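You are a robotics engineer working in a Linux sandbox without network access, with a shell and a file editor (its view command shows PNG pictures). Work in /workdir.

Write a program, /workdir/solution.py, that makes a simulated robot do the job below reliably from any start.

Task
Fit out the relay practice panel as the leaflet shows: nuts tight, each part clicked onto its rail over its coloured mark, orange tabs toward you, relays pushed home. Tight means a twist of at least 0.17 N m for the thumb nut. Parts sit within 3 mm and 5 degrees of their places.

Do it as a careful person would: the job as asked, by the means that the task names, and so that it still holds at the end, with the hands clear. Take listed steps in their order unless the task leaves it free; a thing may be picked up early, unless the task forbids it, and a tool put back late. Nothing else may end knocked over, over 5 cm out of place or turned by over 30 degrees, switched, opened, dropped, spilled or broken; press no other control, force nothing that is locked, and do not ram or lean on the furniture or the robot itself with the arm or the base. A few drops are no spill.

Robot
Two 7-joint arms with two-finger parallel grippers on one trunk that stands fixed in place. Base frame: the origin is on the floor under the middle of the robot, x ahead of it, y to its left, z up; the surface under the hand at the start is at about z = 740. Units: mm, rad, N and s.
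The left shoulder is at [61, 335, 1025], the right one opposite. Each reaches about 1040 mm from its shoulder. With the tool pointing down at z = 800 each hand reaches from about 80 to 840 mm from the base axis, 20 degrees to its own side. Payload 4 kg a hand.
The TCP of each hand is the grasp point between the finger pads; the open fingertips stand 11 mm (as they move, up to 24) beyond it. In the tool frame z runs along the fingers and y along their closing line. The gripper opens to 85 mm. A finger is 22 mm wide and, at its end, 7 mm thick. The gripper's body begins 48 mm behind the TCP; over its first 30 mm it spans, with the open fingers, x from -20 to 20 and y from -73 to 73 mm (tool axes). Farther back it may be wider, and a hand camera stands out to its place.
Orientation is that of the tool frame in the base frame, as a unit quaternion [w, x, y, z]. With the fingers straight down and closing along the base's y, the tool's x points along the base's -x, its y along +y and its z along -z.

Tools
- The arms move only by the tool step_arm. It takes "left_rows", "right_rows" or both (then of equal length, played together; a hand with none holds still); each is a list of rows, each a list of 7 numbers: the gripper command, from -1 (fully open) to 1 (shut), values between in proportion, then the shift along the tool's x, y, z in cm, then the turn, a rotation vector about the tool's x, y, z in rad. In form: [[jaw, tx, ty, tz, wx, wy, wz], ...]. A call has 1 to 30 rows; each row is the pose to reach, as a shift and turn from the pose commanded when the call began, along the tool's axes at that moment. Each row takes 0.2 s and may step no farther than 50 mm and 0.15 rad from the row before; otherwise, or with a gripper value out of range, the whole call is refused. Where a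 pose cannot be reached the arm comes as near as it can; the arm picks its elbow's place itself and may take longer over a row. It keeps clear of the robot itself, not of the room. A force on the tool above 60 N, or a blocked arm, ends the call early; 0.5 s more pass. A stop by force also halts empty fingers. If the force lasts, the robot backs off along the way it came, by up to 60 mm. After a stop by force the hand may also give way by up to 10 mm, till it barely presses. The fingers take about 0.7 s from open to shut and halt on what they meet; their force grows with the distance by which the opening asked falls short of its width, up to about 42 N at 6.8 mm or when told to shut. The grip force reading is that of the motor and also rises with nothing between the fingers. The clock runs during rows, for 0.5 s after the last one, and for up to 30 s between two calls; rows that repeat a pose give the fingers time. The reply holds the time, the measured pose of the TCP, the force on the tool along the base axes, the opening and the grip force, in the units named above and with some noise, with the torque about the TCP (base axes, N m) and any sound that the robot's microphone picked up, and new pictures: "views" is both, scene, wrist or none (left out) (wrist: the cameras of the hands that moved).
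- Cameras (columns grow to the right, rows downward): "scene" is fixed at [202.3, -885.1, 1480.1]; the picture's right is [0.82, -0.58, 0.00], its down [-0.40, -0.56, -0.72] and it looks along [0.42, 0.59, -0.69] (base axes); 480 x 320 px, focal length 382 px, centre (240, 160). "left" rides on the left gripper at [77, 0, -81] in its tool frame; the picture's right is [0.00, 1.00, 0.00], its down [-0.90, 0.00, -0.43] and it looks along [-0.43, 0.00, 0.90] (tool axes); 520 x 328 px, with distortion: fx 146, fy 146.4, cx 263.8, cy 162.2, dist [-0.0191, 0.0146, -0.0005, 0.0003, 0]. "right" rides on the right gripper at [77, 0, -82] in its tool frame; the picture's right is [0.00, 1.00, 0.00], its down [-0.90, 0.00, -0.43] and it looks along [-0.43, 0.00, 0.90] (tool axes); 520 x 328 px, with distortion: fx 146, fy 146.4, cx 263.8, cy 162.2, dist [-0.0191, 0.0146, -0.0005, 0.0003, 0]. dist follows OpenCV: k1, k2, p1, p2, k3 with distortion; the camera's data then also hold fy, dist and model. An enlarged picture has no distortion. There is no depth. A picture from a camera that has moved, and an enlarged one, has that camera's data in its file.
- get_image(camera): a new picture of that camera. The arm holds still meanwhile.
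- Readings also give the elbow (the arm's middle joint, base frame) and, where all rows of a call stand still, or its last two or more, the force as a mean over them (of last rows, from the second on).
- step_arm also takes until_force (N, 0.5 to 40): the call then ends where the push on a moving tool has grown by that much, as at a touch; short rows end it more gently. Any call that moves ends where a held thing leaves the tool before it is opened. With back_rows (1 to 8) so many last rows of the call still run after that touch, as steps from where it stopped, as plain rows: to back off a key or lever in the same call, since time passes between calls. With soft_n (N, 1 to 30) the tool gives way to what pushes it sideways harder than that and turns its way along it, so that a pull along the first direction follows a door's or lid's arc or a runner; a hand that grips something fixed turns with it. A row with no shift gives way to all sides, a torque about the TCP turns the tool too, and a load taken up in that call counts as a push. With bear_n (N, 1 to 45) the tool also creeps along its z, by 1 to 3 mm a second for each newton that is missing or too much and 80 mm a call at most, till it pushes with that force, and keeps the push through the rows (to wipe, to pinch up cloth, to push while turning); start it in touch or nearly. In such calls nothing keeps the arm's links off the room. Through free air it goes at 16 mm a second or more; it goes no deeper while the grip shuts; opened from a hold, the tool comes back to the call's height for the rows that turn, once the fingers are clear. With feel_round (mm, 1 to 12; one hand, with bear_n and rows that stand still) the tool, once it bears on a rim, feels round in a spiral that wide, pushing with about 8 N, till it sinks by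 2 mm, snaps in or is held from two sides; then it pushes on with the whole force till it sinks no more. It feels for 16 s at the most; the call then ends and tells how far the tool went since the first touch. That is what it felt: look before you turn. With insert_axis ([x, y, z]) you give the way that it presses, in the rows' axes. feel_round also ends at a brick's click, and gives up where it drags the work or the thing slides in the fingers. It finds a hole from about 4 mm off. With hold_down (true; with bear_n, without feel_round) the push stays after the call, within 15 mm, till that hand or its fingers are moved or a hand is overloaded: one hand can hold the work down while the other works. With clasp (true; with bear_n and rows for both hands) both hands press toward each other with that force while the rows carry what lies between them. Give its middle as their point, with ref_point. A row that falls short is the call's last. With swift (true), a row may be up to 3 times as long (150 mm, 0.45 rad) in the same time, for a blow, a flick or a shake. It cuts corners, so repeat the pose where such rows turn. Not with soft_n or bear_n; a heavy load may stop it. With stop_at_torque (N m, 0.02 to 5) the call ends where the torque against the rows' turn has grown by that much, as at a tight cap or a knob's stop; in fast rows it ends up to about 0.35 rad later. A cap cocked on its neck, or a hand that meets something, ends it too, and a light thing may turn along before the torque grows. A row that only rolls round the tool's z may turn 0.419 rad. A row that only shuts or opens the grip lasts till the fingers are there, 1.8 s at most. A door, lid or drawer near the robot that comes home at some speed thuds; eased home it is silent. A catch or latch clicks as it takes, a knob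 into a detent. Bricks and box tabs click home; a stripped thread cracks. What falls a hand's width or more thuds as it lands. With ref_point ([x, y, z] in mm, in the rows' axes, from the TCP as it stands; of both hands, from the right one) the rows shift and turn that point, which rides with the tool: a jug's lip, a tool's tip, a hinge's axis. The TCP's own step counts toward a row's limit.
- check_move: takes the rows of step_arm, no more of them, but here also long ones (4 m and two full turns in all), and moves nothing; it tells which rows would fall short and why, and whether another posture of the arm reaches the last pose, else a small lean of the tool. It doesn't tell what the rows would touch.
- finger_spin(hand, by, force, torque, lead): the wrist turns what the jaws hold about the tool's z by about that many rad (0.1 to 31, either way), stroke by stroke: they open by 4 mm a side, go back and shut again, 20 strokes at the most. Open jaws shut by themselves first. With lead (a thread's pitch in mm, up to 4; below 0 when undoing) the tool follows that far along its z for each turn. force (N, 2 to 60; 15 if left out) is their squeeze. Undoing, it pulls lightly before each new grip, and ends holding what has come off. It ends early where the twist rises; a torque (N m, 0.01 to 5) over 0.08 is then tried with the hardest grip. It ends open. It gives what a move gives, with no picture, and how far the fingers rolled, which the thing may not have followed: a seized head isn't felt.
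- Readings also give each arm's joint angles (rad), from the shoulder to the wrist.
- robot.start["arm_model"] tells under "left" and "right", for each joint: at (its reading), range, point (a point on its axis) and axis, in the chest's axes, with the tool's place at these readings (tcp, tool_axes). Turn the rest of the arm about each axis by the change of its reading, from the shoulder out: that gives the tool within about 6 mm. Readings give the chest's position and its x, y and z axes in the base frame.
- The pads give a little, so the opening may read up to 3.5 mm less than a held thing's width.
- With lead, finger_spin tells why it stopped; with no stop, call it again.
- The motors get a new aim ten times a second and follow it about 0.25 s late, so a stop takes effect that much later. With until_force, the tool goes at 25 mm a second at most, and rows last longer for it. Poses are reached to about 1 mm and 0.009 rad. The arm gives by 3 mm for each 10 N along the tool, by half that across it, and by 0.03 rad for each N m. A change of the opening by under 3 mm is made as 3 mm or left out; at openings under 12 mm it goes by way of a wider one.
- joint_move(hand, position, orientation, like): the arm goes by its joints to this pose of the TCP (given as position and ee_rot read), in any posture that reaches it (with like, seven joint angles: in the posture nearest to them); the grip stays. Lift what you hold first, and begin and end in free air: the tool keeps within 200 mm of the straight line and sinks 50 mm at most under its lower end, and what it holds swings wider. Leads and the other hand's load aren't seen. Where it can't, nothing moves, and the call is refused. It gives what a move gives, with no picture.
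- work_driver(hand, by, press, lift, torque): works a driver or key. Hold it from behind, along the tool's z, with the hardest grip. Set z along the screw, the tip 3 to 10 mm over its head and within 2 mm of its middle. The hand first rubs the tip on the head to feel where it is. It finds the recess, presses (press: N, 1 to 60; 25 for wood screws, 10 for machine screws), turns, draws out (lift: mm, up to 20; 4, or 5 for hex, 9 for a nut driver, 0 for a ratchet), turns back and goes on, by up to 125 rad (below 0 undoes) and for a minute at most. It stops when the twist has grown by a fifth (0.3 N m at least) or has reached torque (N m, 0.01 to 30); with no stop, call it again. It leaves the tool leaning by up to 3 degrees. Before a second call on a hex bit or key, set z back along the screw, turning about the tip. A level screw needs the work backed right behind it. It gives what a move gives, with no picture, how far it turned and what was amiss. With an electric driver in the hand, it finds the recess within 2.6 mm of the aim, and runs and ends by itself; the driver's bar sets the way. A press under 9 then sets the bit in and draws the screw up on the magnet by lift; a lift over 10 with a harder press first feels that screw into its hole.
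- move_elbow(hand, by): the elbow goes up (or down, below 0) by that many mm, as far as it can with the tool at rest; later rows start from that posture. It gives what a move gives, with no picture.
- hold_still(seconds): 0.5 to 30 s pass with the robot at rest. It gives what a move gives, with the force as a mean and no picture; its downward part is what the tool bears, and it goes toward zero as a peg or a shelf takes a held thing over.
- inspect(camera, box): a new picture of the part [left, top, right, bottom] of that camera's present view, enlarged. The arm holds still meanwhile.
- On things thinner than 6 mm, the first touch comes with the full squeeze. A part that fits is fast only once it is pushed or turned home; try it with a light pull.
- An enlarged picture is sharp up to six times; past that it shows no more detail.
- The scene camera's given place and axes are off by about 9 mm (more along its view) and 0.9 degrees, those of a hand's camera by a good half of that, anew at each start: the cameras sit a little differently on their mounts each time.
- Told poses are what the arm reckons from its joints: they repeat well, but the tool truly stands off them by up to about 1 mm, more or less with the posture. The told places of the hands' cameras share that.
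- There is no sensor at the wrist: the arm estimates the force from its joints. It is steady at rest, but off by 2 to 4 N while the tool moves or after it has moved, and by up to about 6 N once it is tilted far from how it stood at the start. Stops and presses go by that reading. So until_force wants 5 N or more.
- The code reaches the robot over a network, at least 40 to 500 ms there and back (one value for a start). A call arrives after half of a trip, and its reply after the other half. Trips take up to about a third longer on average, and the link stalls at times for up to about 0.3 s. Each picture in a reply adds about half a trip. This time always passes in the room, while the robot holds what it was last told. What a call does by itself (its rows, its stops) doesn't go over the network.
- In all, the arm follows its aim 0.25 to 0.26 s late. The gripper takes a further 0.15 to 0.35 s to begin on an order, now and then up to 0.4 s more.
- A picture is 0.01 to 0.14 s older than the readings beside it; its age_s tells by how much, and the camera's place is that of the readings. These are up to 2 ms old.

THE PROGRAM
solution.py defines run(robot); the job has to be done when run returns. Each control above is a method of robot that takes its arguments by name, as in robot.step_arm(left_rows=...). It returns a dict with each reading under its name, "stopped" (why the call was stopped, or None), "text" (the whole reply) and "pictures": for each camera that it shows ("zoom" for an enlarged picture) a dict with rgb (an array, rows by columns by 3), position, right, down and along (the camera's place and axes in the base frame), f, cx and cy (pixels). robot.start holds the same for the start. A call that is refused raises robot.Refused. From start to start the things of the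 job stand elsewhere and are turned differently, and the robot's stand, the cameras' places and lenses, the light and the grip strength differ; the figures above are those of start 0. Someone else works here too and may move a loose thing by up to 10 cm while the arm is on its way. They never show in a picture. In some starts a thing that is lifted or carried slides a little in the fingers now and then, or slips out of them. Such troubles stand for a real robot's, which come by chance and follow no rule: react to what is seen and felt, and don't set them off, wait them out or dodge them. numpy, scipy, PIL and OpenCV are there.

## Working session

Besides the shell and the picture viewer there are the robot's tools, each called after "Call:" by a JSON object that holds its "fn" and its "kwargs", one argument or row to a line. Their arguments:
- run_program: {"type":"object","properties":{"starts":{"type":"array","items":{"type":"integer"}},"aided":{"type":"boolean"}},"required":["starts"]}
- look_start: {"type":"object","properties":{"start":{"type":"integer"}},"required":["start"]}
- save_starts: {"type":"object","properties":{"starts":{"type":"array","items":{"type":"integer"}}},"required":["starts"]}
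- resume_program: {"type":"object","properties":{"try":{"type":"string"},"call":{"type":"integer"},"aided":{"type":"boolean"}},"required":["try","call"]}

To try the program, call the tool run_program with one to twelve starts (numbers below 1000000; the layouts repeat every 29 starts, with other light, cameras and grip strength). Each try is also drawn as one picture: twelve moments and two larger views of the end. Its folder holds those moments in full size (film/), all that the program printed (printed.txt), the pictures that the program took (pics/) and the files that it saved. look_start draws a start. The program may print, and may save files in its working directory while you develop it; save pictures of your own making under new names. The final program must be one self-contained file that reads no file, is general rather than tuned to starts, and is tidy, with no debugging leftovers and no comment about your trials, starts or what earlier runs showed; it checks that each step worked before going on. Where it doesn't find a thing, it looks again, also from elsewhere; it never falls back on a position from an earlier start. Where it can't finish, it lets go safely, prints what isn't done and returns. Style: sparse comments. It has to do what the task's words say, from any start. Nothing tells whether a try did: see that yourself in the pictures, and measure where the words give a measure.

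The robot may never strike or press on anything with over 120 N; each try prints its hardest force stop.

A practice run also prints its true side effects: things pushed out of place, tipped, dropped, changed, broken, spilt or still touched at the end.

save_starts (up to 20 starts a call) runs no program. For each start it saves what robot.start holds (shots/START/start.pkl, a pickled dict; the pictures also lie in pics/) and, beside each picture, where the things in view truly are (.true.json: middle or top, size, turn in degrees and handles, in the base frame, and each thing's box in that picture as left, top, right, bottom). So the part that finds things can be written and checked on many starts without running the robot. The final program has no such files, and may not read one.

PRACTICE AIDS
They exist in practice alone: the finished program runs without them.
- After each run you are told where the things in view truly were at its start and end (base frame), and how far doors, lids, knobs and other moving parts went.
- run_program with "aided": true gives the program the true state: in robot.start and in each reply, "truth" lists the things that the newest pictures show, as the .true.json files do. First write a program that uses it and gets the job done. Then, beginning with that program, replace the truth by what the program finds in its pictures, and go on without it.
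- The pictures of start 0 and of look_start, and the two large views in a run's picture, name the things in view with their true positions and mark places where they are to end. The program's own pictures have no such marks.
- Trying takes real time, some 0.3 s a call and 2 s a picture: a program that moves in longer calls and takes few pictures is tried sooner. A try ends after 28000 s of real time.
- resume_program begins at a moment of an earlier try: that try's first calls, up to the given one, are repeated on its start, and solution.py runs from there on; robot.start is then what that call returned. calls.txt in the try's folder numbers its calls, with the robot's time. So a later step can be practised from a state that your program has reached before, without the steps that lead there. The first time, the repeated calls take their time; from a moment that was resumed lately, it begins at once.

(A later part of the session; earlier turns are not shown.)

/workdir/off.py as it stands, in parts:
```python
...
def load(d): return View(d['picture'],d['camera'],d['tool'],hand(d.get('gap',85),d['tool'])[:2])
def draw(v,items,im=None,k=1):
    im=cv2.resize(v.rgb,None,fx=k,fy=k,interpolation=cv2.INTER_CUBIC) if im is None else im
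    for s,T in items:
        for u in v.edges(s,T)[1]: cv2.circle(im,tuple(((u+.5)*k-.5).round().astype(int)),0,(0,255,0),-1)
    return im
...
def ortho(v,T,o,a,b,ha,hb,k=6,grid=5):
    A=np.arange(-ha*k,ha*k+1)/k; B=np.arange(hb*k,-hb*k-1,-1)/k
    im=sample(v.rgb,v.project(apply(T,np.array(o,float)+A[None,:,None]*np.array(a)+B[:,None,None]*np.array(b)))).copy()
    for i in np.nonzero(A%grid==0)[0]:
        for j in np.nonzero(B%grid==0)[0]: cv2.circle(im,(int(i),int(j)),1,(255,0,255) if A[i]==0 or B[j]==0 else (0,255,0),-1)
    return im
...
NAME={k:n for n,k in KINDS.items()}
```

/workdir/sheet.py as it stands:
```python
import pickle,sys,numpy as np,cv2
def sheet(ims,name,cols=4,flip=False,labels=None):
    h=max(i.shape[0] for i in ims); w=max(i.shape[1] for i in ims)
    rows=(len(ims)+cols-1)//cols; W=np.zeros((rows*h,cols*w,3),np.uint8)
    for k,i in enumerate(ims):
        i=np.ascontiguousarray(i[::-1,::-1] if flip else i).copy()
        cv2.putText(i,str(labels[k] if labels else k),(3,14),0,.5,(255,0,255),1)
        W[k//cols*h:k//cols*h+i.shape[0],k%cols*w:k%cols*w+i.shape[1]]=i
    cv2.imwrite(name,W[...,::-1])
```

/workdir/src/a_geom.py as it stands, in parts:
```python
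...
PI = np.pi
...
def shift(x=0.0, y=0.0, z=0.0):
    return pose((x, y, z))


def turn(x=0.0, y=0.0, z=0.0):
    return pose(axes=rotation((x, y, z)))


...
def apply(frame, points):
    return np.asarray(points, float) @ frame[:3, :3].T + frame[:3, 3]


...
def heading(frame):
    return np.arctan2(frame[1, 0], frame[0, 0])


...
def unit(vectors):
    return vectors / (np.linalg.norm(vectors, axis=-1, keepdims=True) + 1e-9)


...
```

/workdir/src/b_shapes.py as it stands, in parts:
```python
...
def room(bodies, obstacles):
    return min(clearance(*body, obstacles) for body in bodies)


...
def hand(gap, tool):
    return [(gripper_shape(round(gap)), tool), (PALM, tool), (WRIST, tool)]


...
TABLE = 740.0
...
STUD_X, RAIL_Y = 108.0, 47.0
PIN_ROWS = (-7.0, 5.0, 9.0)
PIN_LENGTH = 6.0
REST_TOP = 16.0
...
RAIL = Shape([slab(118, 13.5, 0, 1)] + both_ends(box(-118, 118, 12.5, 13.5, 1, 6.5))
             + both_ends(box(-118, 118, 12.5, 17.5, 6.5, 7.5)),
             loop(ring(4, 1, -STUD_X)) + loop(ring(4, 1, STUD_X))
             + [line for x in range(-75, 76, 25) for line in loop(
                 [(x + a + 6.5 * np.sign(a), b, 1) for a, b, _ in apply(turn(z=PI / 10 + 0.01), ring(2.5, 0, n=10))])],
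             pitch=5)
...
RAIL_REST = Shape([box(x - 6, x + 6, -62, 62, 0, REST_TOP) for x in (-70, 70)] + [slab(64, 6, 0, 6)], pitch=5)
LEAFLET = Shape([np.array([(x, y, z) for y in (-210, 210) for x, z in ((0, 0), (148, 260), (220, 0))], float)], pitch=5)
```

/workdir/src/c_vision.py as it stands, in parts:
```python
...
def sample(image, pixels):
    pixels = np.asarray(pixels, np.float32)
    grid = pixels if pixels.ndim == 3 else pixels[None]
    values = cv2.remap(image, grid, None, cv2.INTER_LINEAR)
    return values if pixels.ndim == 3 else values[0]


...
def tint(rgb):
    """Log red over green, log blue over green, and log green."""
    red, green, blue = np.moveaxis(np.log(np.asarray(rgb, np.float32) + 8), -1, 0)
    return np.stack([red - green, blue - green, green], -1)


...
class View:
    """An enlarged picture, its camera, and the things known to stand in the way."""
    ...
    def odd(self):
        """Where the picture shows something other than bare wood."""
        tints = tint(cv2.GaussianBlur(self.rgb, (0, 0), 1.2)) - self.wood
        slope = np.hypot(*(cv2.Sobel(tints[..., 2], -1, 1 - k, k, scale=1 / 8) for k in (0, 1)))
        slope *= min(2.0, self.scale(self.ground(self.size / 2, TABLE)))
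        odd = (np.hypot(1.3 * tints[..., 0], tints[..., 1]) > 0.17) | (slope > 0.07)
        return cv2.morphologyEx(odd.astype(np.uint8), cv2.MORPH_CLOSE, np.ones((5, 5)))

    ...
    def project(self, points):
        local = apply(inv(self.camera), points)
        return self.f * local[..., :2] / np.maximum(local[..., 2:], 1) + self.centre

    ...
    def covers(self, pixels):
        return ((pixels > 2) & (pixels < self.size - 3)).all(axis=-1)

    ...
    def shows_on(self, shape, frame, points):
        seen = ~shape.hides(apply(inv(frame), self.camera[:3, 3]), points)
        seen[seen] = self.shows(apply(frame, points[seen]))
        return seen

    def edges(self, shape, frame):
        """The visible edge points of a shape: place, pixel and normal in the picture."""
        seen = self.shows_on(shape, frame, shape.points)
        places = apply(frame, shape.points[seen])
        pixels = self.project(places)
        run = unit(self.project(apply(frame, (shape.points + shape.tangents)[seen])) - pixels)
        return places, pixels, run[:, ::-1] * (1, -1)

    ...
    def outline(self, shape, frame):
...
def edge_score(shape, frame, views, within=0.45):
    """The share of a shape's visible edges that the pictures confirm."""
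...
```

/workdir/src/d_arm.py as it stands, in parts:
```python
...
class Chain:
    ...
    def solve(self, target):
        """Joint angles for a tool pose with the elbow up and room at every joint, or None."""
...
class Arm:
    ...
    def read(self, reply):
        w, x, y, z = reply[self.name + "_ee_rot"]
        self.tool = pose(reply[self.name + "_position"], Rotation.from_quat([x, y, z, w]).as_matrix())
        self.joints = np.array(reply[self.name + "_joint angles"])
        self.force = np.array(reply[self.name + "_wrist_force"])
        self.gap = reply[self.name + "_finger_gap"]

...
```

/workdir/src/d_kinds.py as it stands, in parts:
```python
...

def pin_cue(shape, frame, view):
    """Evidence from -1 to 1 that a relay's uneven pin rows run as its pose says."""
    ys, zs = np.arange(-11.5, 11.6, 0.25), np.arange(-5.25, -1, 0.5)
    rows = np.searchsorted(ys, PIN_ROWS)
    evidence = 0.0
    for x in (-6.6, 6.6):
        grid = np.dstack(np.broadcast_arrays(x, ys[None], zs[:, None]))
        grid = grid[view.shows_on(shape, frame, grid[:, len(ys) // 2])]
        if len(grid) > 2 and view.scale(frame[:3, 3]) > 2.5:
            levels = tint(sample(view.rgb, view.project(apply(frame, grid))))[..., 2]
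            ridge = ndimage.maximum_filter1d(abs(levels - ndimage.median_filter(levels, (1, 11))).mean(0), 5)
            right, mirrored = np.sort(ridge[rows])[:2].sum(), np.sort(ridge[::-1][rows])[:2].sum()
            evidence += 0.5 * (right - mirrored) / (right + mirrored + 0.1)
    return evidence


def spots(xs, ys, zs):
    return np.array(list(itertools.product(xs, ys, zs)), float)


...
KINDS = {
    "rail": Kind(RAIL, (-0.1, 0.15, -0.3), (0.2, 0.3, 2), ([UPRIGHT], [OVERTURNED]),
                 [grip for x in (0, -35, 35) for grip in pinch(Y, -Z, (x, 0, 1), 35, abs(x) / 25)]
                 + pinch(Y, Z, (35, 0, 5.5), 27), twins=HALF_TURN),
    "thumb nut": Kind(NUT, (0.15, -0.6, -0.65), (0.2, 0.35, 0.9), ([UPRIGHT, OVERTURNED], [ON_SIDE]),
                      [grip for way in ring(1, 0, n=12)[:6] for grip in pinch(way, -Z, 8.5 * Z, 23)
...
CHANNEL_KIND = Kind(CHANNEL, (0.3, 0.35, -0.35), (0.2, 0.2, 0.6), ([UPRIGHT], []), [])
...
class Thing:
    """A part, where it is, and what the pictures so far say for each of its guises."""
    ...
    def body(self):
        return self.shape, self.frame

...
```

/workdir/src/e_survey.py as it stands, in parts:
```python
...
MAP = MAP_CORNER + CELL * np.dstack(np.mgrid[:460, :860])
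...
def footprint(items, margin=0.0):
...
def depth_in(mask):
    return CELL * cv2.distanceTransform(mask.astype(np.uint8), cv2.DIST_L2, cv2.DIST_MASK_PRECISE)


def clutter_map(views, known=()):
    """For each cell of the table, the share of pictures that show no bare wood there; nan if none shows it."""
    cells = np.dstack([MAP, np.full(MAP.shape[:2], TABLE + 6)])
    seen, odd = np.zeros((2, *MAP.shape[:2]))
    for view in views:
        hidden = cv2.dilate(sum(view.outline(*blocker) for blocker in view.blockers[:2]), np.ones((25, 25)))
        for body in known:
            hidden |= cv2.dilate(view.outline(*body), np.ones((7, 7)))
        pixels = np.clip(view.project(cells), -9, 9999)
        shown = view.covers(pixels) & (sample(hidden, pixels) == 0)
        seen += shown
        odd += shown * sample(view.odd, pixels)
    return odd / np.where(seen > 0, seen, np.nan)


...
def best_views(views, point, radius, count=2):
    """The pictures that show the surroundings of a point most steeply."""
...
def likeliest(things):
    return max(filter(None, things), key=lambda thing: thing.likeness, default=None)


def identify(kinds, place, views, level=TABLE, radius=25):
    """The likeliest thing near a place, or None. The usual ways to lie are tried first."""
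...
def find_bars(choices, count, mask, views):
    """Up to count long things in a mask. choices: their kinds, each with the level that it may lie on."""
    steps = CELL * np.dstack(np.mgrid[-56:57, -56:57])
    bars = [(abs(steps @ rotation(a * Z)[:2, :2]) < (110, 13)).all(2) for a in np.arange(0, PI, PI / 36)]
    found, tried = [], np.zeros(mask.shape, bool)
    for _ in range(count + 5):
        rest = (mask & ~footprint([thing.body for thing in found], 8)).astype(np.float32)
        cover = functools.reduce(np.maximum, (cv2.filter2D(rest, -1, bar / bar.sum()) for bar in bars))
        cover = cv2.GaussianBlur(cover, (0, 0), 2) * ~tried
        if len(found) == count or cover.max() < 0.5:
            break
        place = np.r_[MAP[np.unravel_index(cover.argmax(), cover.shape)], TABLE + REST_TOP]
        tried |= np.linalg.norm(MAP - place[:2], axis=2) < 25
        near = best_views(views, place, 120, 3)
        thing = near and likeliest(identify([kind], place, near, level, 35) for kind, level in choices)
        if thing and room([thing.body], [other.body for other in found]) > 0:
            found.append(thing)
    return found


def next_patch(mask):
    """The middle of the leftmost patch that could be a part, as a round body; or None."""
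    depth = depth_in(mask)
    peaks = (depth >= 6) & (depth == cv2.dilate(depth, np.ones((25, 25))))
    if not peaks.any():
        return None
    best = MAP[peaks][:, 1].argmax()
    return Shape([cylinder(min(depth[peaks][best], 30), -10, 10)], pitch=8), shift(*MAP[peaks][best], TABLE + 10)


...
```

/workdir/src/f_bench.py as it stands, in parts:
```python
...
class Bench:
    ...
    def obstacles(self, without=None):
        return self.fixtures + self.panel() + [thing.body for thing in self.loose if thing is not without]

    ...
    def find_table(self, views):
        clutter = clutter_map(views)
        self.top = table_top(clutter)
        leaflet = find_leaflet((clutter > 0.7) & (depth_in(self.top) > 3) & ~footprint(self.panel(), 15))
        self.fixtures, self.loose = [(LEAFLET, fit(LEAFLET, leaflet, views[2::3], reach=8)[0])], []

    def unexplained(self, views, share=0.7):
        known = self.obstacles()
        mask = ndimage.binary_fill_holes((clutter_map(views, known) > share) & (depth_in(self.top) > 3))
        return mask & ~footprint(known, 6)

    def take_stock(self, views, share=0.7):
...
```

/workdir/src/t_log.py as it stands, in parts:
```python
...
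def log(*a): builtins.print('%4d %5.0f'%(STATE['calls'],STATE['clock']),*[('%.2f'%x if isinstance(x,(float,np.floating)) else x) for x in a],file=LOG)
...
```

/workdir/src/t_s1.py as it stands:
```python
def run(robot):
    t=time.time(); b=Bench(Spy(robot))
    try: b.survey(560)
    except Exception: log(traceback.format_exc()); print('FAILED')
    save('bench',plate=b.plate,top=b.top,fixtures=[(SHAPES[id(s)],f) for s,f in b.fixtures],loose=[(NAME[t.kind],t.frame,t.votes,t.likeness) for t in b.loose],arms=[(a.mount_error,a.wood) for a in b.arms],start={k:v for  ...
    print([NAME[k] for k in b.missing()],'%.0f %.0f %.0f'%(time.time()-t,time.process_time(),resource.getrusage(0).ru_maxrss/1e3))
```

```bash
cd /workdir; cat >> off.py <<'EOF'
def records(run):
    f=open(f'/workdir/runs/{run}/data.pkl','rb'); out=[]
    while True:
        try: out.append(pickle.load(f))
        except EOFError: return out
def V(d):
    v=View(dict(rgb=cv2.imdecode(d['png'],1),f=d['f'],cx=d['c'][0]+.5,cy=d['c'][1]+.5),d['camera'],d['tool'],hand(d['gap'],d['tool'])[:2]+[(globals()[n],f) for n,f in d['blockers']],d['wood']); v.truth=d['truth']; v.n=d['n']; v.gap=d['gap']; return v
def grid(ims,name='v/a.png',cols=3):
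    h,w=max(i.shape[0] for i in ims),max(i.shape[1] for i in ims); W=np.zeros(((len(ims)+cols-1)//cols*h,min(cols,len(ims))*w,3),np.uint8)
    for k,i in enumerate(ims): W[k//cols*h:k//cols*h+i.shape[0],k%cols*w:k%cols*w+i.shape[1]]=i
    cv2.imwrite('/workdir/'+name,W[...,::-1])
def bench(run):
    d=[d for t,d in records(run) if t=='bench'][0]
    class R: start=d['start']
    b=(globals().get('Fitter') or globals().get('Planner') or Bench)(R); b.plate=d['plate']; b.top=d['top']; b.fixtures=[(globals()[n],f) for n,f in d['fixtures']]; b.loose=[]
    for n,f,v,l in d['loose']: t=Thing(KINDS[n],f,l); t.votes=v; b.loose.append(t)
    for a,(e,w) in zip(b.arms,d['arms']): a.mount_error=e; a.wood=w; a.tool=a.aim=a.home; a.joints=a.chain.solve(a.home)
    b.truth=d['start'].get('truth'); return b
cv2.setNumThreads(1)
EOF
cat > g18.py <<'EOF'
exec(open('off.py').read())
for r in sorted(glob.glob('runs/019_start*')):
    b=bench(r[5:]); out=[]
    for t in b.truth[1:]:
        th=min(b.loose,key=lambda x:np.linalg.norm(x.middle-t['centre']))
        if np.linalg.norm(th.middle-t['centre'])>2 or NAME[th.kind].split()[0] not in t['name'].split(): out.append((t['name'],NAME[th.kind],th.middle-t['centre'],th.votes))
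    print(r[9:],[n for n in out],'low:',[(NAME[t.kind],round(t.likeness,2).item()) for t in b.loose if t.likeness<.33],'votes:',[(NAME[t.kind],t.votes.round(1).tolist()) for t in b.loose if len(t.votes)>1 and t.votes[0]-t.votes[1:].max()<1])
EOF
python3 g18.py; grep -h TROUBLE runs/019*/log.txt; grep -c None runs/019*/log.txt | tr '\n' ' '; cat runs/019_start15/log.txt | cut -c1-120
```

```text
start0 [('mounting rail', 'rail', array([-0.14,  2.38, -0.25]), array([0.]))] low: [] votes: [('clear relay', [1.4, 1.3, -4.0, -4.0]), ('clear relay', [-1.2, -1.2, -3.5, -3.5])]
start10 [] low: [] votes: [('amber relay', [0.2, 0.2, -0.7, -0.7]), ('clear relay', [0.8, 0.8, -3.6, -3.9]), ('clear relay', [0.7, 0.5, -4.5, -4.4])]
start11 [] low: [] votes: [('amber relay', [0.0, 0.0, -3.1, -3.0]), ('clear relay', [1.0, 1.0, -3.8, -4.1])]
start15 [('mounting rail', 'rail', array([-5.49, 70.32, -0.25]), array([0.])), ('narrow black relay base', 'amber relay', array([27.18, 94.  , -0.45]), array([ 1.58,  1.52, -1.25, -1.26])), ('grey relay base', 'amber relay', array([-51.82, 142.  ,  -3.45]), array([ 1.58,  1.52, -1.25, -1.26]))] low: [('rail', 0.19)] votes: [('clear relay', [1.5, 1.4, -4.0, -4.0]), ('amber relay', [1.6, 1.5, -1.3, -1.3]), ('timer', [0.4, 0.2, -2.7, -2.9]), ('clear relay', [-0.7, -0.8, -3.6, -3.6])]
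start20 [] low: [] votes: [('clear relay', [-0.0, -0.0, -2.4, -2.5]), ('clear relay', [1.4, 1.4, -3.7, -3.7]), ('amber relay', [-0.8, -0.8, -3.1, -3.1])]
start26 [] low: [] votes: [('amber relay', [2.1, 2.1, -1.0, -1.0]), ('clear relay', [0.8, 0.8, -4.0, -4.0]), ('clear relay', [0.1, 0.1, -3.9, -3.9])]
start3 [] low: [] votes: [('amber relay', [0.0, 0.0, -2.6, -2.7]), ('clear relay', [-0.2, -0.5, -4.2, -4.3]), ('clear relay', [1.3, 1.2, -4.3, -4.3])]
start4 [] low: [('amber relay', 0.33)] votes: [('amber relay', [1.3, 1.2, -1.1, -1.1]), ('clear relay', [0.2, 0.2, -4.5, -4.1]), ('clear relay', [1.0, 0.9, -3.8, -3.7])]
start5 [] low: [] votes: [('clear relay', [2.7, 2.6, -2.2, -2.4]), ('amber relay', [2.3, 2.2, -1.9, -1.9])]
start6 [] low: [] votes: [('amber relay', [1.8, 1.8, -1.2, -1.2]), ('blue base', [-1.3, -2.1]), ('clear relay', [1.6, 1.5, -4.4, -4.4]), ('clear relay', [0.7, 0.6, -4.3, -4.2])]
start7 [] low: [] votes: [('clear relay', [1.3, 1.3, -4.2, -4.3]), ('amber relay', [1.3, 1.3, -1.8, -1.8]), ('clear relay', [1.0, 0.8, -4.0, -4.1])]
start8 [] low: [] votes: [('clear relay', [0.2, -0.0, -4.3, -4.3]), ('clear relay', [-0.3, -0.4, -4.0, -4.0]), ('amber relay', [0.0, 0.0, 0.0, 0.0])]
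runs/019_start0/log.txt:6 runs/019_start10/log.txt:10 runs/019_start11/log.txt:7 runs/019_start15/log.txt:17 runs/019_start20/log.txt:7 runs/019_start26/log.txt:13 runs/019_start3/log.txt:6 runs/019_start4/log.txt:15 runs/019_start5/log.txt:4 runs/019_start6/log.txt:9 runs/019_start7/log.txt:5 runs/019_start8/log.txt:6   45    33 search_plate [621.1  67.5 753.2] -178.55 0.77
  60    57 mount [  1.   -3.1 -10.1] [618.2  75.2 760.3] -178.04 0.65
  77    85 mount [-2.9  4.6 -1.9] [618.3  74.5 760.2] -177.98 0.37
  77    85 identify [ 590. -238.] 1 -> channel 0.49 [ 595.6 -239.6  745.5] [0.] 0.3s
  77    85 identify [ 590. -238.] 1 -> rail 0.19 [ 592.6 -229.4  759.8] [0.] 0.8s
  77    85 identify [1040. -106.] 1 -> None 0.2s
  77    85 identify [1040. -106.] 1 -> None 0.7s
  77    85 identify [1032.  -82.] 1 -> None 0.1s
  77    85 identify [1032.  -82.] 1 -> rail 0.19 [998.  -67.1 759.7] [0.] 0.2s
  77    85 identify [1046.  206.] 1 -> None 0.2s
  77    85 identify [1046.  206.] 1 -> None 0.7s
  77    85 identify [582. 286.] 1 -> None 0.3s
  77    85 identify [582. 286.] 1 -> rail 0.71 [586.5 315.3 759.8] [0.] 0.4s
  81   103 identify [650. 574.] 4 -> thumb nut 0.61 [647.6 570.3 749. ] [0.] 1.6s
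  85   110 identify [404. 464.] 2 -> earth bar 0.56 [412.4 454.9 748. ] [0.] 0.8s
  89   114 identify [518. 434.] 13 -> circuit breaker 0.61 [528.7 419.4 778.3] [ 5.8 -5.8] 4.4s
  93   122 identify [604. 402.] 4 -> thumb nut 0.56 [603.3 399.  749. ] [0.] 1.6s
  97   130 identify [932. 286.] 13 -> None 7.0s
 101   140 identify [898. 284.] 13 -> None 7.2s
 105   150 identify [874. 284.] 13 -> None 7.5s
 109   163 identify [654. 264.] 13 -> None 7.9s
 113   175 identify [588. 262.] 13 -> None 8.0s
 117   186 identify [702. 256.] 13 -> None 8.0s
 121   198 identify [524. 244.] 13 -> None 7.7s
 125   209 identify [526. 280.] 10 -> None 7.0s
 129   220 identify [546. 272.] 13 -> None 7.4s
 133   230 identify [482. 248.] 13 -> None 7.4s
 137   241 identify [438. 212.] 4 -> thumb nut 0.48 [439.8 210.4 749. ] [0.] 1.8s
 141   247 identify [440. 136.] 4 -> thumb nut 0.59 [442.8 133.1 749. ] [0.] 1.6s
 146   256 identify [454. -16.] 2 -> blue base 0.51 [443.8 -24.1 751.2] [ 0.4 -4. ] 0.9s
 150   261 identify [720. -84.] 12 -> grey block 0.61 [716.3 -87.2 746. ] [0.] 4.7s
 154   272 identify [ 846. -162.] 13 -> None 9.3s
 158   286 identify [ 512. -184.] 2 -> blue block 0.66 [ 506.4 -190.8  746. ] [0.] 1.2s
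 162   292 identify [ 418. -214.] 13 -> clear relay 0.38 [ 419.  -208.4  750.6] [ 1.5  1.4 -4.  -4. ] 9.9s
 166   306 identify [ 776. -224.] 1 -> red block 0.59 [ 769.4 -217.2  746. ] [0.] 0.5s
 170   311 identify [ 758. -276.] 12 -> grey block 0.52 [ 760.5 -271.8  746. ] [0.] 5.4s
 174   320 identify [ 652. -282.] 9 -> wide black base 0.39 [ 674.1 -273.3  754.4] [ 2.2 -1.9] 7.0s
 178   331 identify [ 516. -306.] 4 -> amber relay 0.38 [ 507.2 -309.   750.6] [ 1.6  1.5 -1.3 -1.3] 3.4s
 182   339 identify [ 684. -316.] 13 -> timer 0.65 [ 688.1 -336.2  750.7] [ 0.4  0.2 -2.7 -2.9] 6.2s
 186   350 identify [ 394. -350.] 13 -> clear relay 0.51 [ 396.1 -350.   750.6] [-0.7 -0.8 -3.6 -3.6] 6.2s
 186   350 stock: missing ['narrow black base', 'grey base']
```

```bash
cd /workdir; cat > g19.py <<'EOF'
exec(open('off.py').read())
ims=[]
for s in (15,10,4,26):
    r=f'019_start{s}'; b=bench(r); vs=[V(d) for t,x in records(r) if t=='stock' for d in x['views']]
    b.loose=[t for t in b.loose if t.shape is RAIL]
    m=b.unexplained(vs)
    cells=np.dstack([MAP,np.full(MAP.shape[:2],746)]); im=np.zeros((*MAP.shape[:2],3),np.uint8); best=np.full(MAP.shape[:2],1e9)
    for v in vs:
        px=v.project(cells); d=np.linalg.norm(cells-v.camera[:3,3],axis=2); ok=v.covers(px)&(d<best); im[ok]=sample(v.rgb,np.clip(px,-9,9999))[ok]; best[ok]=d[ok]
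    for mm,c in ((m,(255,255,0)),(footprint(b.obstacles()),(0,255,0)),(b.top,(255,0,0))): cv2.drawContours(im,cv2.findContours(mm.astype(np.uint8),1,1)[0],-1,c,1)
    ims.append(im[::-1,::-1][:,80:-80])
grid(ims,cols=2)
ims=[]
for s in (0,4,8,11):
    for t,x in records(f'019_start{s}'):
        if t=='identify' and x['name'] in('clear relay','amber relay'):
            for d in x['views']:
                v=V(d); ims.append(ortho(v,x['frame'],(np.sign(x['frame'][2,0])*6.6,0,8),(0,1,0),(0,0,1),20,20,k=6,grid=500))
grid(ims,'v/b.png',6)
EOF
python3 g19.py
```

```text
(no output)
```

View /workdir/v/a.png

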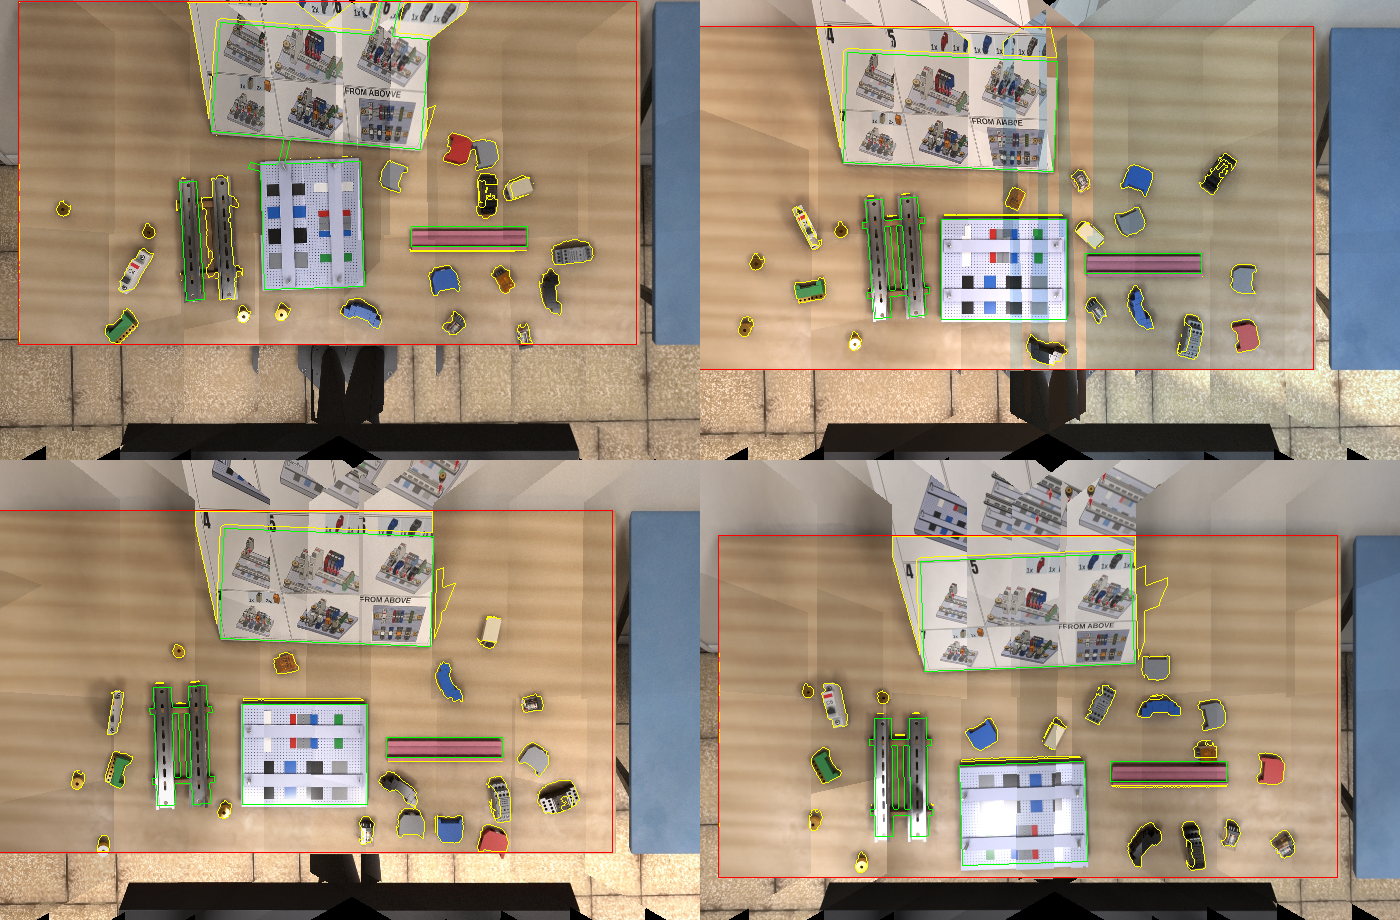

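View /workdir/v/b.png

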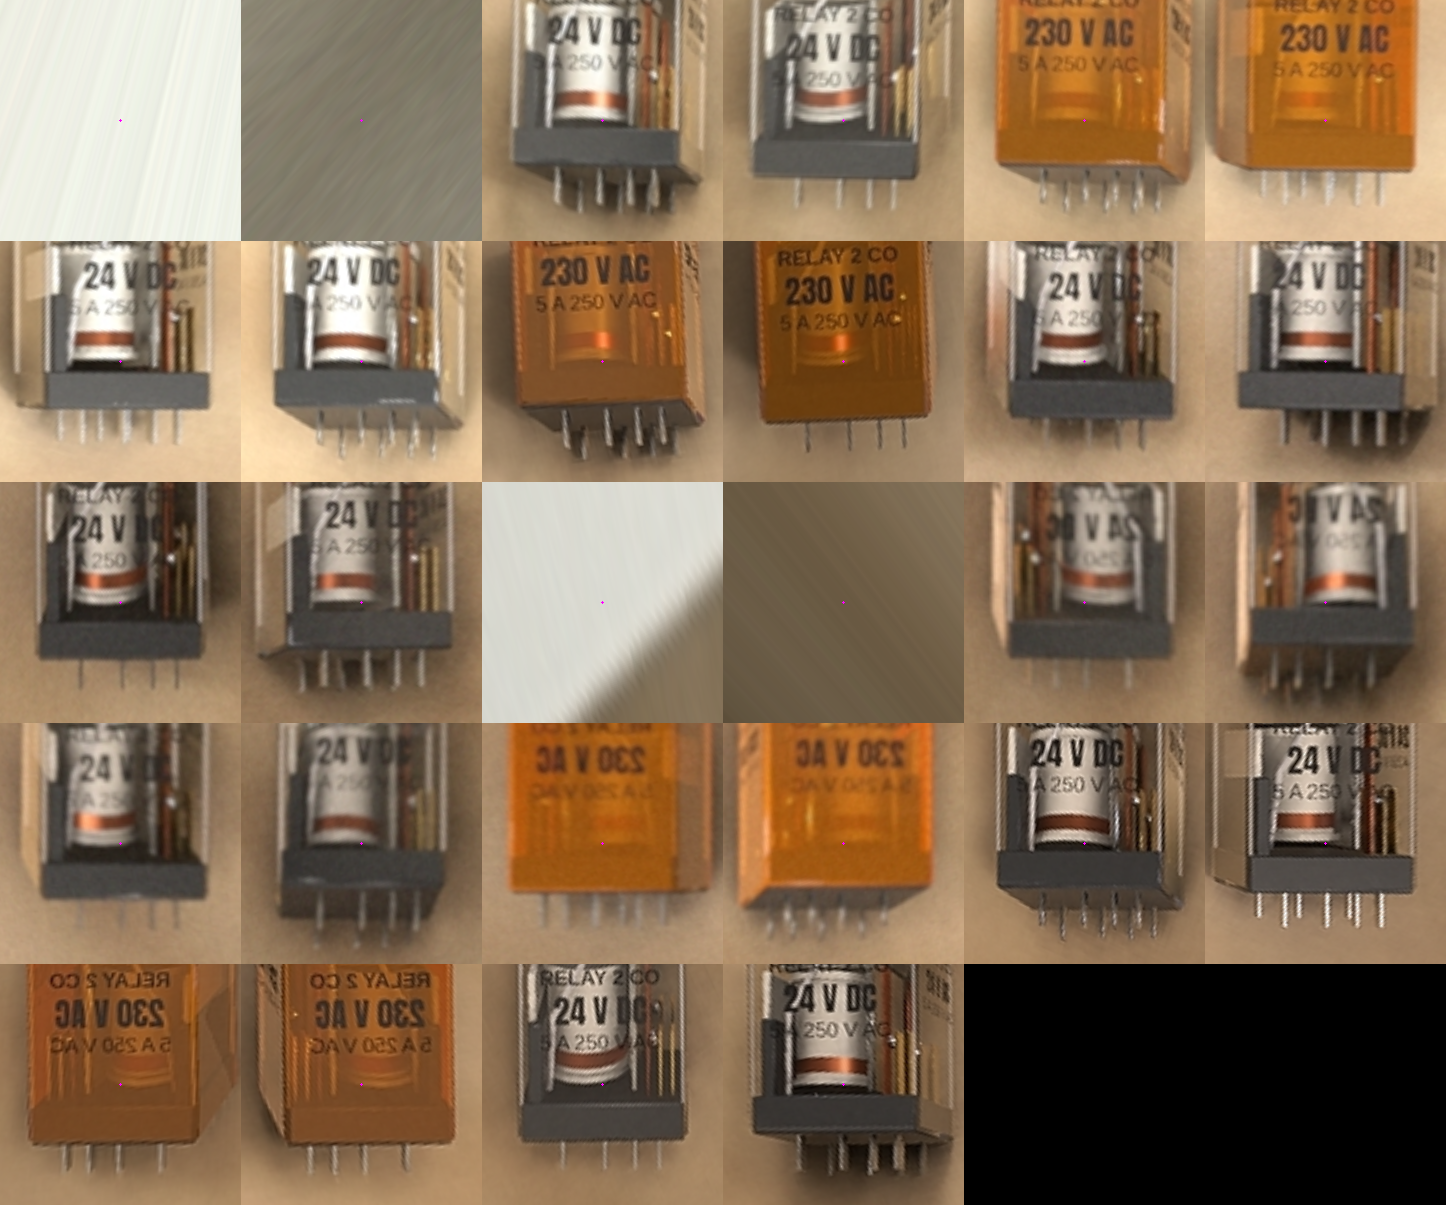

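```bash
cd /workdir; cat > g20.py <<'EOF'
exec(open('off.py').read())
for s in (3,5,10,11):
    print(s,[l.split('identify')[1].strip()[:60] for l in open(f'runs/019_start{s}/log.txt') if 'identify' in l and ('None' in l or 'timer' in l) and '] 1 ->' not in l])
def cue(shape, frame, view, mode):
    rows=np.array([-6.9,.3,5.3,9.4]); zs=np.arange(-5.25,-1,.5); slides=np.arange(-1,1.01,.25)
    out=0
    for x in (-6.6,6.6):
        z=zs[view.shows_on(shape,frame,spots([x],[0],zs))]
        if len(z)<3: continue
        m=[]
        for r in (rows,-rows):
            ys=(slides[:,None,None]+r[:,None]+np.array([-1.1,0,1.1])).ravel()
            t=tint(sample(view.rgb,view.project(apply(frame,spots([x],ys,z))))).reshape(len(slides),4,3,len(z),3).mean(3)*(mode[1],mode[1],1)
            ridge=t[:,:,1]-(t[:,:,0]+t[:,:,2])/2
            proj=(ridge*unit(ridge.sum(1,keepdims=True))).sum(2)
            m.append(max(0,np.sort(proj,1)[:,:mode[0]].mean(1).max()))
        out+=(m[0]-m[1])/(m[0]+m[1]+.03)/2
    return out
data=[]
for r in sorted(glob.glob('runs/01[89]_start*')):
    b=bench(r[5:])
    for t,x in records(r[5:]):
        if t=='identify' and x['name'] in('clear relay','amber relay','timer') and any(np.allclose(th.frame,x['frame']) for th in b.loose):
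            f=x['frame']; data.append((r[9:],x['name'],f if f[2,0]>0 else f@turn(z=PI),[V(d) for d in x['views']],f[2,:3]))
for mode in ((1,1),(2,1),(4,1),(1,2),(2,2),(2,4)):
    e=np.array([sum(cue(KINDS[n].shape,f,v,mode) for v in vs) for r,n,f,vs,_ in data]); print(mode,np.sort(e)[:10],np.median(e),[data[i][:2] for i in np.argsort(e)[:2]])
print([(d[0],d[1],d[4]) for d in data if abs(d[4][0])<.9 or d[1]=='timer' and d[4][0]<0])
EOF
python3 g20.py
```

```text
3 ['[776. 274.] 13 -> None 7.5s', '[ 776. -176.] 13 -> None 8.0s', '[ 752. -170.] 13 -> None 7.7s']
5 ['[808. 258.] 13 -> None 7.0s']
10 ['[826. 424.] 13 -> None 7.2s']
11 ['[988. 268.] 13 -> None 7.2s', '[942. 270.] 13 -> None 7.1s', '[904. 270.] 13 -> None 7.7s']
(1, 1) [0.14 0.53 0.54 0.55 0.56 0.6  0.62 0.65 0.7  0.7 ] 0.987626886207855 [('start4', 'timer'), ('start6', 'clear relay')]
(2, 1) [0.15 0.35 0.42 0.43 0.43 0.46 0.53 0.54 0.56 0.58] 0.7565685831902165 [('start4', 'timer'), ('start20', 'amber relay')]
(4, 1) [-0.14  0.26  0.27  0.3   0.32  0.35  0.35  0.36  0.38  0.38] 0.4885585707791619 [('start4', 'timer'), ('start15', 'clear relay')]
(1, 2) [0.14 0.61 0.65 0.69 0.69 0.71 0.73 0.79 0.79 0.81] 1.0965312168967118 [('start4', 'timer'), ('start9', 'timer')]
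(2, 2) [0.09 0.44 0.51 0.51 0.54 0.57 0.58 0.59 0.61 0.61] 0.8043935182747599 [('start4', 'timer'), ('start20', 'amber relay')]
(2, 4) [-0.1   0.52  0.53  0.54  0.55  0.59  0.61  0.62  0.65  0.67] 0.8492911567811164 [('start4', 'timer'), ('start20', 'clear relay')]
[]
```

```bash
cd /workdir; python3 - <<'EOF'
p='src/d_kinds.py'; s=open(p).read()
a=s.index("def pin_cue"); b=s.index("def spots")
s=s[:a]+'''def pin_cue(shape, frame, view):
    """Evidence from -1 to 1 that a relay's uneven pin rows run as its pose says."""
    def faintest_pin(x, rows, zs):
        ys = np.arange(-1, 1.1, 0.25)[:, None, None] + rows[:, None] + (-1.1, 0, 1.1)
        tints = tint(sample(view.rgb, view.project(apply(frame, spots([x], ys.ravel(), zs))))) * (2, 2, 1)
        ridges = (-0.5, 1, -0.5) @ tints.reshape(*ys.shape, len(zs), 3).mean(3)
        return max(0, (ridges * unit(ridges.sum(1, keepdims=True))).sum(2).min(1).max())

    evidence = 0.0
    for x in (-PIN_X, PIN_X):
        zs = np.arange(0.75 - PIN_LENGTH, -1, 0.5)
        zs = zs[view.shows_on(shape, frame, spots([x], [0], zs))]
        if len(zs) > 2:
            right, mirrored = faintest_pin(x, PIN_ROWS, zs), faintest_pin(x, -PIN_ROWS, zs)
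            evidence += 0.5 * (right - mirrored) / (right + mirrored + 0.03)
    return evidence


'''+s[b:]
open(p,'w').write(s)
p='src/b_shapes.py'; s=open(p).read()
s=s.replace("PIN_ROWS = (-7.0, 5.0, 9.0)","PIN_X, PIN_ROWS = 6.6, np.array([-6.9, 0.3, 5.3, 9.4])")
open(p,'w').write(s)
p='src/c_vision.py'; s=open(p).read()
s=s.replace('''        odd = (np.hypot(1.3 * tints[..., 0], tints[..., 1]) > 0.17) | (slope > 0.07)
''','''        around = cv2.resize(tint(cv2.medianBlur(self.rgb[::8, ::8].copy(), 25)), self.rgb.shape[1::-1]) - self.wood
        pale = (tints - around) @ np.float32([-1, 1, 0.6]) > 0.2
        odd = (np.hypot(1.3 * tints[..., 0], tints[..., 1]) > 0.17) | (slope > 0.07) | pale
''')
open(p,'w').write(s)
p='src/f_bench.py'; s=open(p).read()
s=s.replace('''        mask = ndimage.binary_fill_holes((clutter_map(views, known) > share) & (depth_in(self.top) > 3))
        return mask & ~footprint(known, 6)
''','''        clutter = clutter_map(views, known)
        shown = (depth_in(self.top) > 3) & ~np.isnan(clutter) & ~footprint(known, 6)
        return ndimage.binary_fill_holes((clutter > share) & shown) & shown
''')
open(p,'w').write(s)
p='src/e_survey.py'; s=open(p).read()
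s=s.replace('''            hidden |= cv2.dilate(view.outline(*body), np.ones((7, 7)))
''','''            hidden |= cv2.dilate(view.outline(*body), np.ones((19, 19) if body[0] is LEAFLET else (7, 7)))
''')
a=s.index("    found, tried = []"); b=s.index("def next_patch")
s=s[:a]+'''    found, tried = [], np.zeros(mask.shape, bool)
    for _ in range(count + 6):
        rest = (mask & ~footprint([thing.body for thing in found], 17)).astype(np.float32)
        cover = functools.reduce(np.maximum, (cv2.filter2D(rest, -1, bar / bar.sum()) for bar in bars))
        cover = cv2.GaussianBlur(cover, (0, 0), 2) * ~tried
        if len(found) == count or cover.max() < 0.4:
            break
        place = np.r_[MAP[np.unravel_index(cover.argmax(), cover.shape)], TABLE + REST_TOP]
        tried |= np.linalg.norm(MAP - place[:2], axis=2) < 20
        near = best_views(views, place, 120, 3)
        thing = near and likeliest(identify([kind], place, near, level, 45) for kind, level in choices)
        if thing and edge_score(*thing.body, near) > 0.38 and room([thing.body], [t.body for t in found]) > 0:
            found.append(thing)
    return found


'''+s[b:]
s=s.replace("np.arange(0, PI, PI / 36)","np.arange(0, PI, PI / 24)")
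open(p,'w').write(s)
EOF
cat > g21.py <<'EOF'
exec(open('off.py').read())
for r in sorted(glob.glob('runs/01[89]_start*'))[int(sys.argv[1])::2]:
    r=r[5:]; b=bench(r); vs=[V(d) for t,x in records(r) if t=='stock' for d in x['views']]
    if not vs: continue
    small=[t for t in b.loose if t.shape is not RAIL]; t0=time.time()
    b.find_table(vs); t1=time.time()
    bars=find_bars([(CHANNEL_KIND, TABLE), (KINDS["rail"], TABLE + REST_TOP)], 3, b.unexplained(vs), vs); t2=time.time()
    b.fixtures+=[x.body for x in bars]; rails=[x for x in bars if x.shape is RAIL]
    middle=(rails[0].middle+rails[1].middle)/2; b.fixtures.append((RAIL_REST, shift(*middle[:2], TABLE) @ turn(z=heading(rails[0].frame))))
    m=b.unexplained(vs); d=depth_in(m)
    rest=depth_in(m&~footprint([t.body for t in small],9))
    print(r[4:],'%.0f %.0f'%(t1-t0,t2-t1),['%.2f/%.2f'%(x.likeness,edge_score(*x.body,x.views)) for x in bars],[min(np.linalg.norm(x.middle-t['centre']) for t in b.truth).round(1).item() for x in rails],sorted((d[footprint([t.body])].max().round().item(),NAME[t.kind]) for t in small)[:2],'left',[(MAP[p].tolist(),int(rest[p])) for p in ndimage.maximum_position(rest,*(lambda l,n:(l,range(1,n+1)))(*ndimage.label(rest>=6)))] if rest.max()>=6 else '')
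EOF
export OMP_NUM_THREADS=1; python3 g21.py 0 > /tmp/a.txt 2>&1 & python3 g21.py 1; wait; cat /tmp/a.txt
```

```text
start0 2 8 ['0.76/0.84', '0.63/0.75', '0.69/0.73'] [0.8, 0.5] [(12.0, 'thumb nut'), (13.0, 'grey base')] left [([714.0, 290.0], 6), ([1068.0, 120.0], 32), ([1068.0, -342.0], 48)]
start11 2 11 ['0.51/0.71', '0.64/0.69', '0.21/0.45'] [1.2, 258.3] [(12.0, 'circuit breaker'), (12.0, 'clear relay')] left [([634.0, 216.0], 20), ([636.0, -358.0], 14), ([1040.0, 266.0], 24), ([1032.0, -176.0], 34), ([1042.0, -38.0], 22), ([1054.0, 118.0], 10)]
start20 1 10 ['0.74/0.77', '0.70/0.80', '0.69/0.74'] [1.0, 0.7] [(13.0, 'grey base'), (13.0, 'thumb nut')] left [([756.0, 314.0], 12), ([1068.0, 130.0], 29), ([1066.0, -322.0], 48)]
start3 2 17 ['0.52/0.59', '0.51/0.61'] [1.2, 1.5] [(13.0, 'thumb nut'), (13.0, 'thumb nut')] left [([490.0, -280.0], 26), ([810.0, -184.0], 12), ([786.0, -354.0], 16), ([934.0, 282.0], 28)]
start5 1 19 ['0.63/0.69', '0.53/0.63'] [0.5, 0.4] [(12.0, 'thumb nut'), (12.0, 'thumb nut')] left [([490.0, -316.0], 26), ([648.0, -36.0], 15), ([940.0, 256.0], 25), ([934.0, -152.0], 30), ([950.0, 50.0], 16)]
start7 1 9 ['0.36/0.45', '0.73/0.82', '0.67/0.71'] [1.3, 0.6] [(13.0, 'circuit breaker'), (13.0, 'thumb nut')] left [([982.0, 398.0], 32), ([1008.0, 72.0], 6)]
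start10 2 16 ['0.49/0.53', '0.71/0.82', '0.69/0.74'] [1.3, 1.2] [(6.0, 'circuit breaker'), (12.0, 'thumb nut')] left [([610.0, -70.0], 16), ([986.0, 432.0], 29), ([986.0, 38.0], 30)]
start15 2 11 ['0.49/0.67', '0.20/0.42', '0.70/0.76'] [269.7, 0.6] [(10.0, 'clear relay'), (12.0, 'thumb nut')] left [([508.0, -402.0], 16), ([586.0, 260.0], 26), ([566.0, -448.0], 24), ([846.0, -162.0], 8), ([1038.0, 290.0], 27), ([1030.0, -158.0], 34), ([1036.0, -20.0], 28)]
start26 2 19 ['0.40/0.52', '0.52/0.60', '0.54/0.57'] [1.0, 0.4] [(11.0, 'thumb nut'), (12.0, 'thumb nut')] left [([250.0, -324.0], 12), ([242.0, -296.0], 6), ([244.0, -302.0], 6), ([562.0, 440.0], 6), ([568.0, 442.0], 6), ([578.0, 444.0], 6), ([582.0, 446.0], 6), ([594.0, 448.0], 6), ([600.0, 450.0], 6), ([796.0, -200.0], 24), ([888.0, 286.0], 29)]
Traceback (most recent call last):
  File "/workdir/g21.py", line 9, in <module>
    middle=(rails[0].middle+rails[1].middle)/2; b.fixtures.append((RAIL_REST, shift(*middle[:2], TABLE) @ turn(z=heading(rails[0].frame))))
                            ~~~~~^^^
IndexError: list index out of range
```

```bash
cd /workdir; cat > g19.py <<'EOF'
exec(open('off.py').read())
ims=[]
for s in (3,26):
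    r=f'019_start{s}'; b=bench(r); vs=[V(d) for t,x in records(r) if t=='stock' for d in x['views']]
    for k in (5,11,20,23,22,21):
        im=draw(vs[k],b.fixtures); im[vs[k].odd>0]=im[vs[k].odd>0]*.8+(0,0,50); ims.append(draw(vs[k],b.fixtures,im))
        for s_,T in b.fixtures[:1]:
            for u in vs[k].edges(s_,T)[1]: cv2.circle(ims[-1],tuple(u.round().astype(int)),1,(255,0,0),-1)
grid(ims[:5]+ims[6:10],cols=3)
EOF
python3 g19.py
```

```text
(no output)
```

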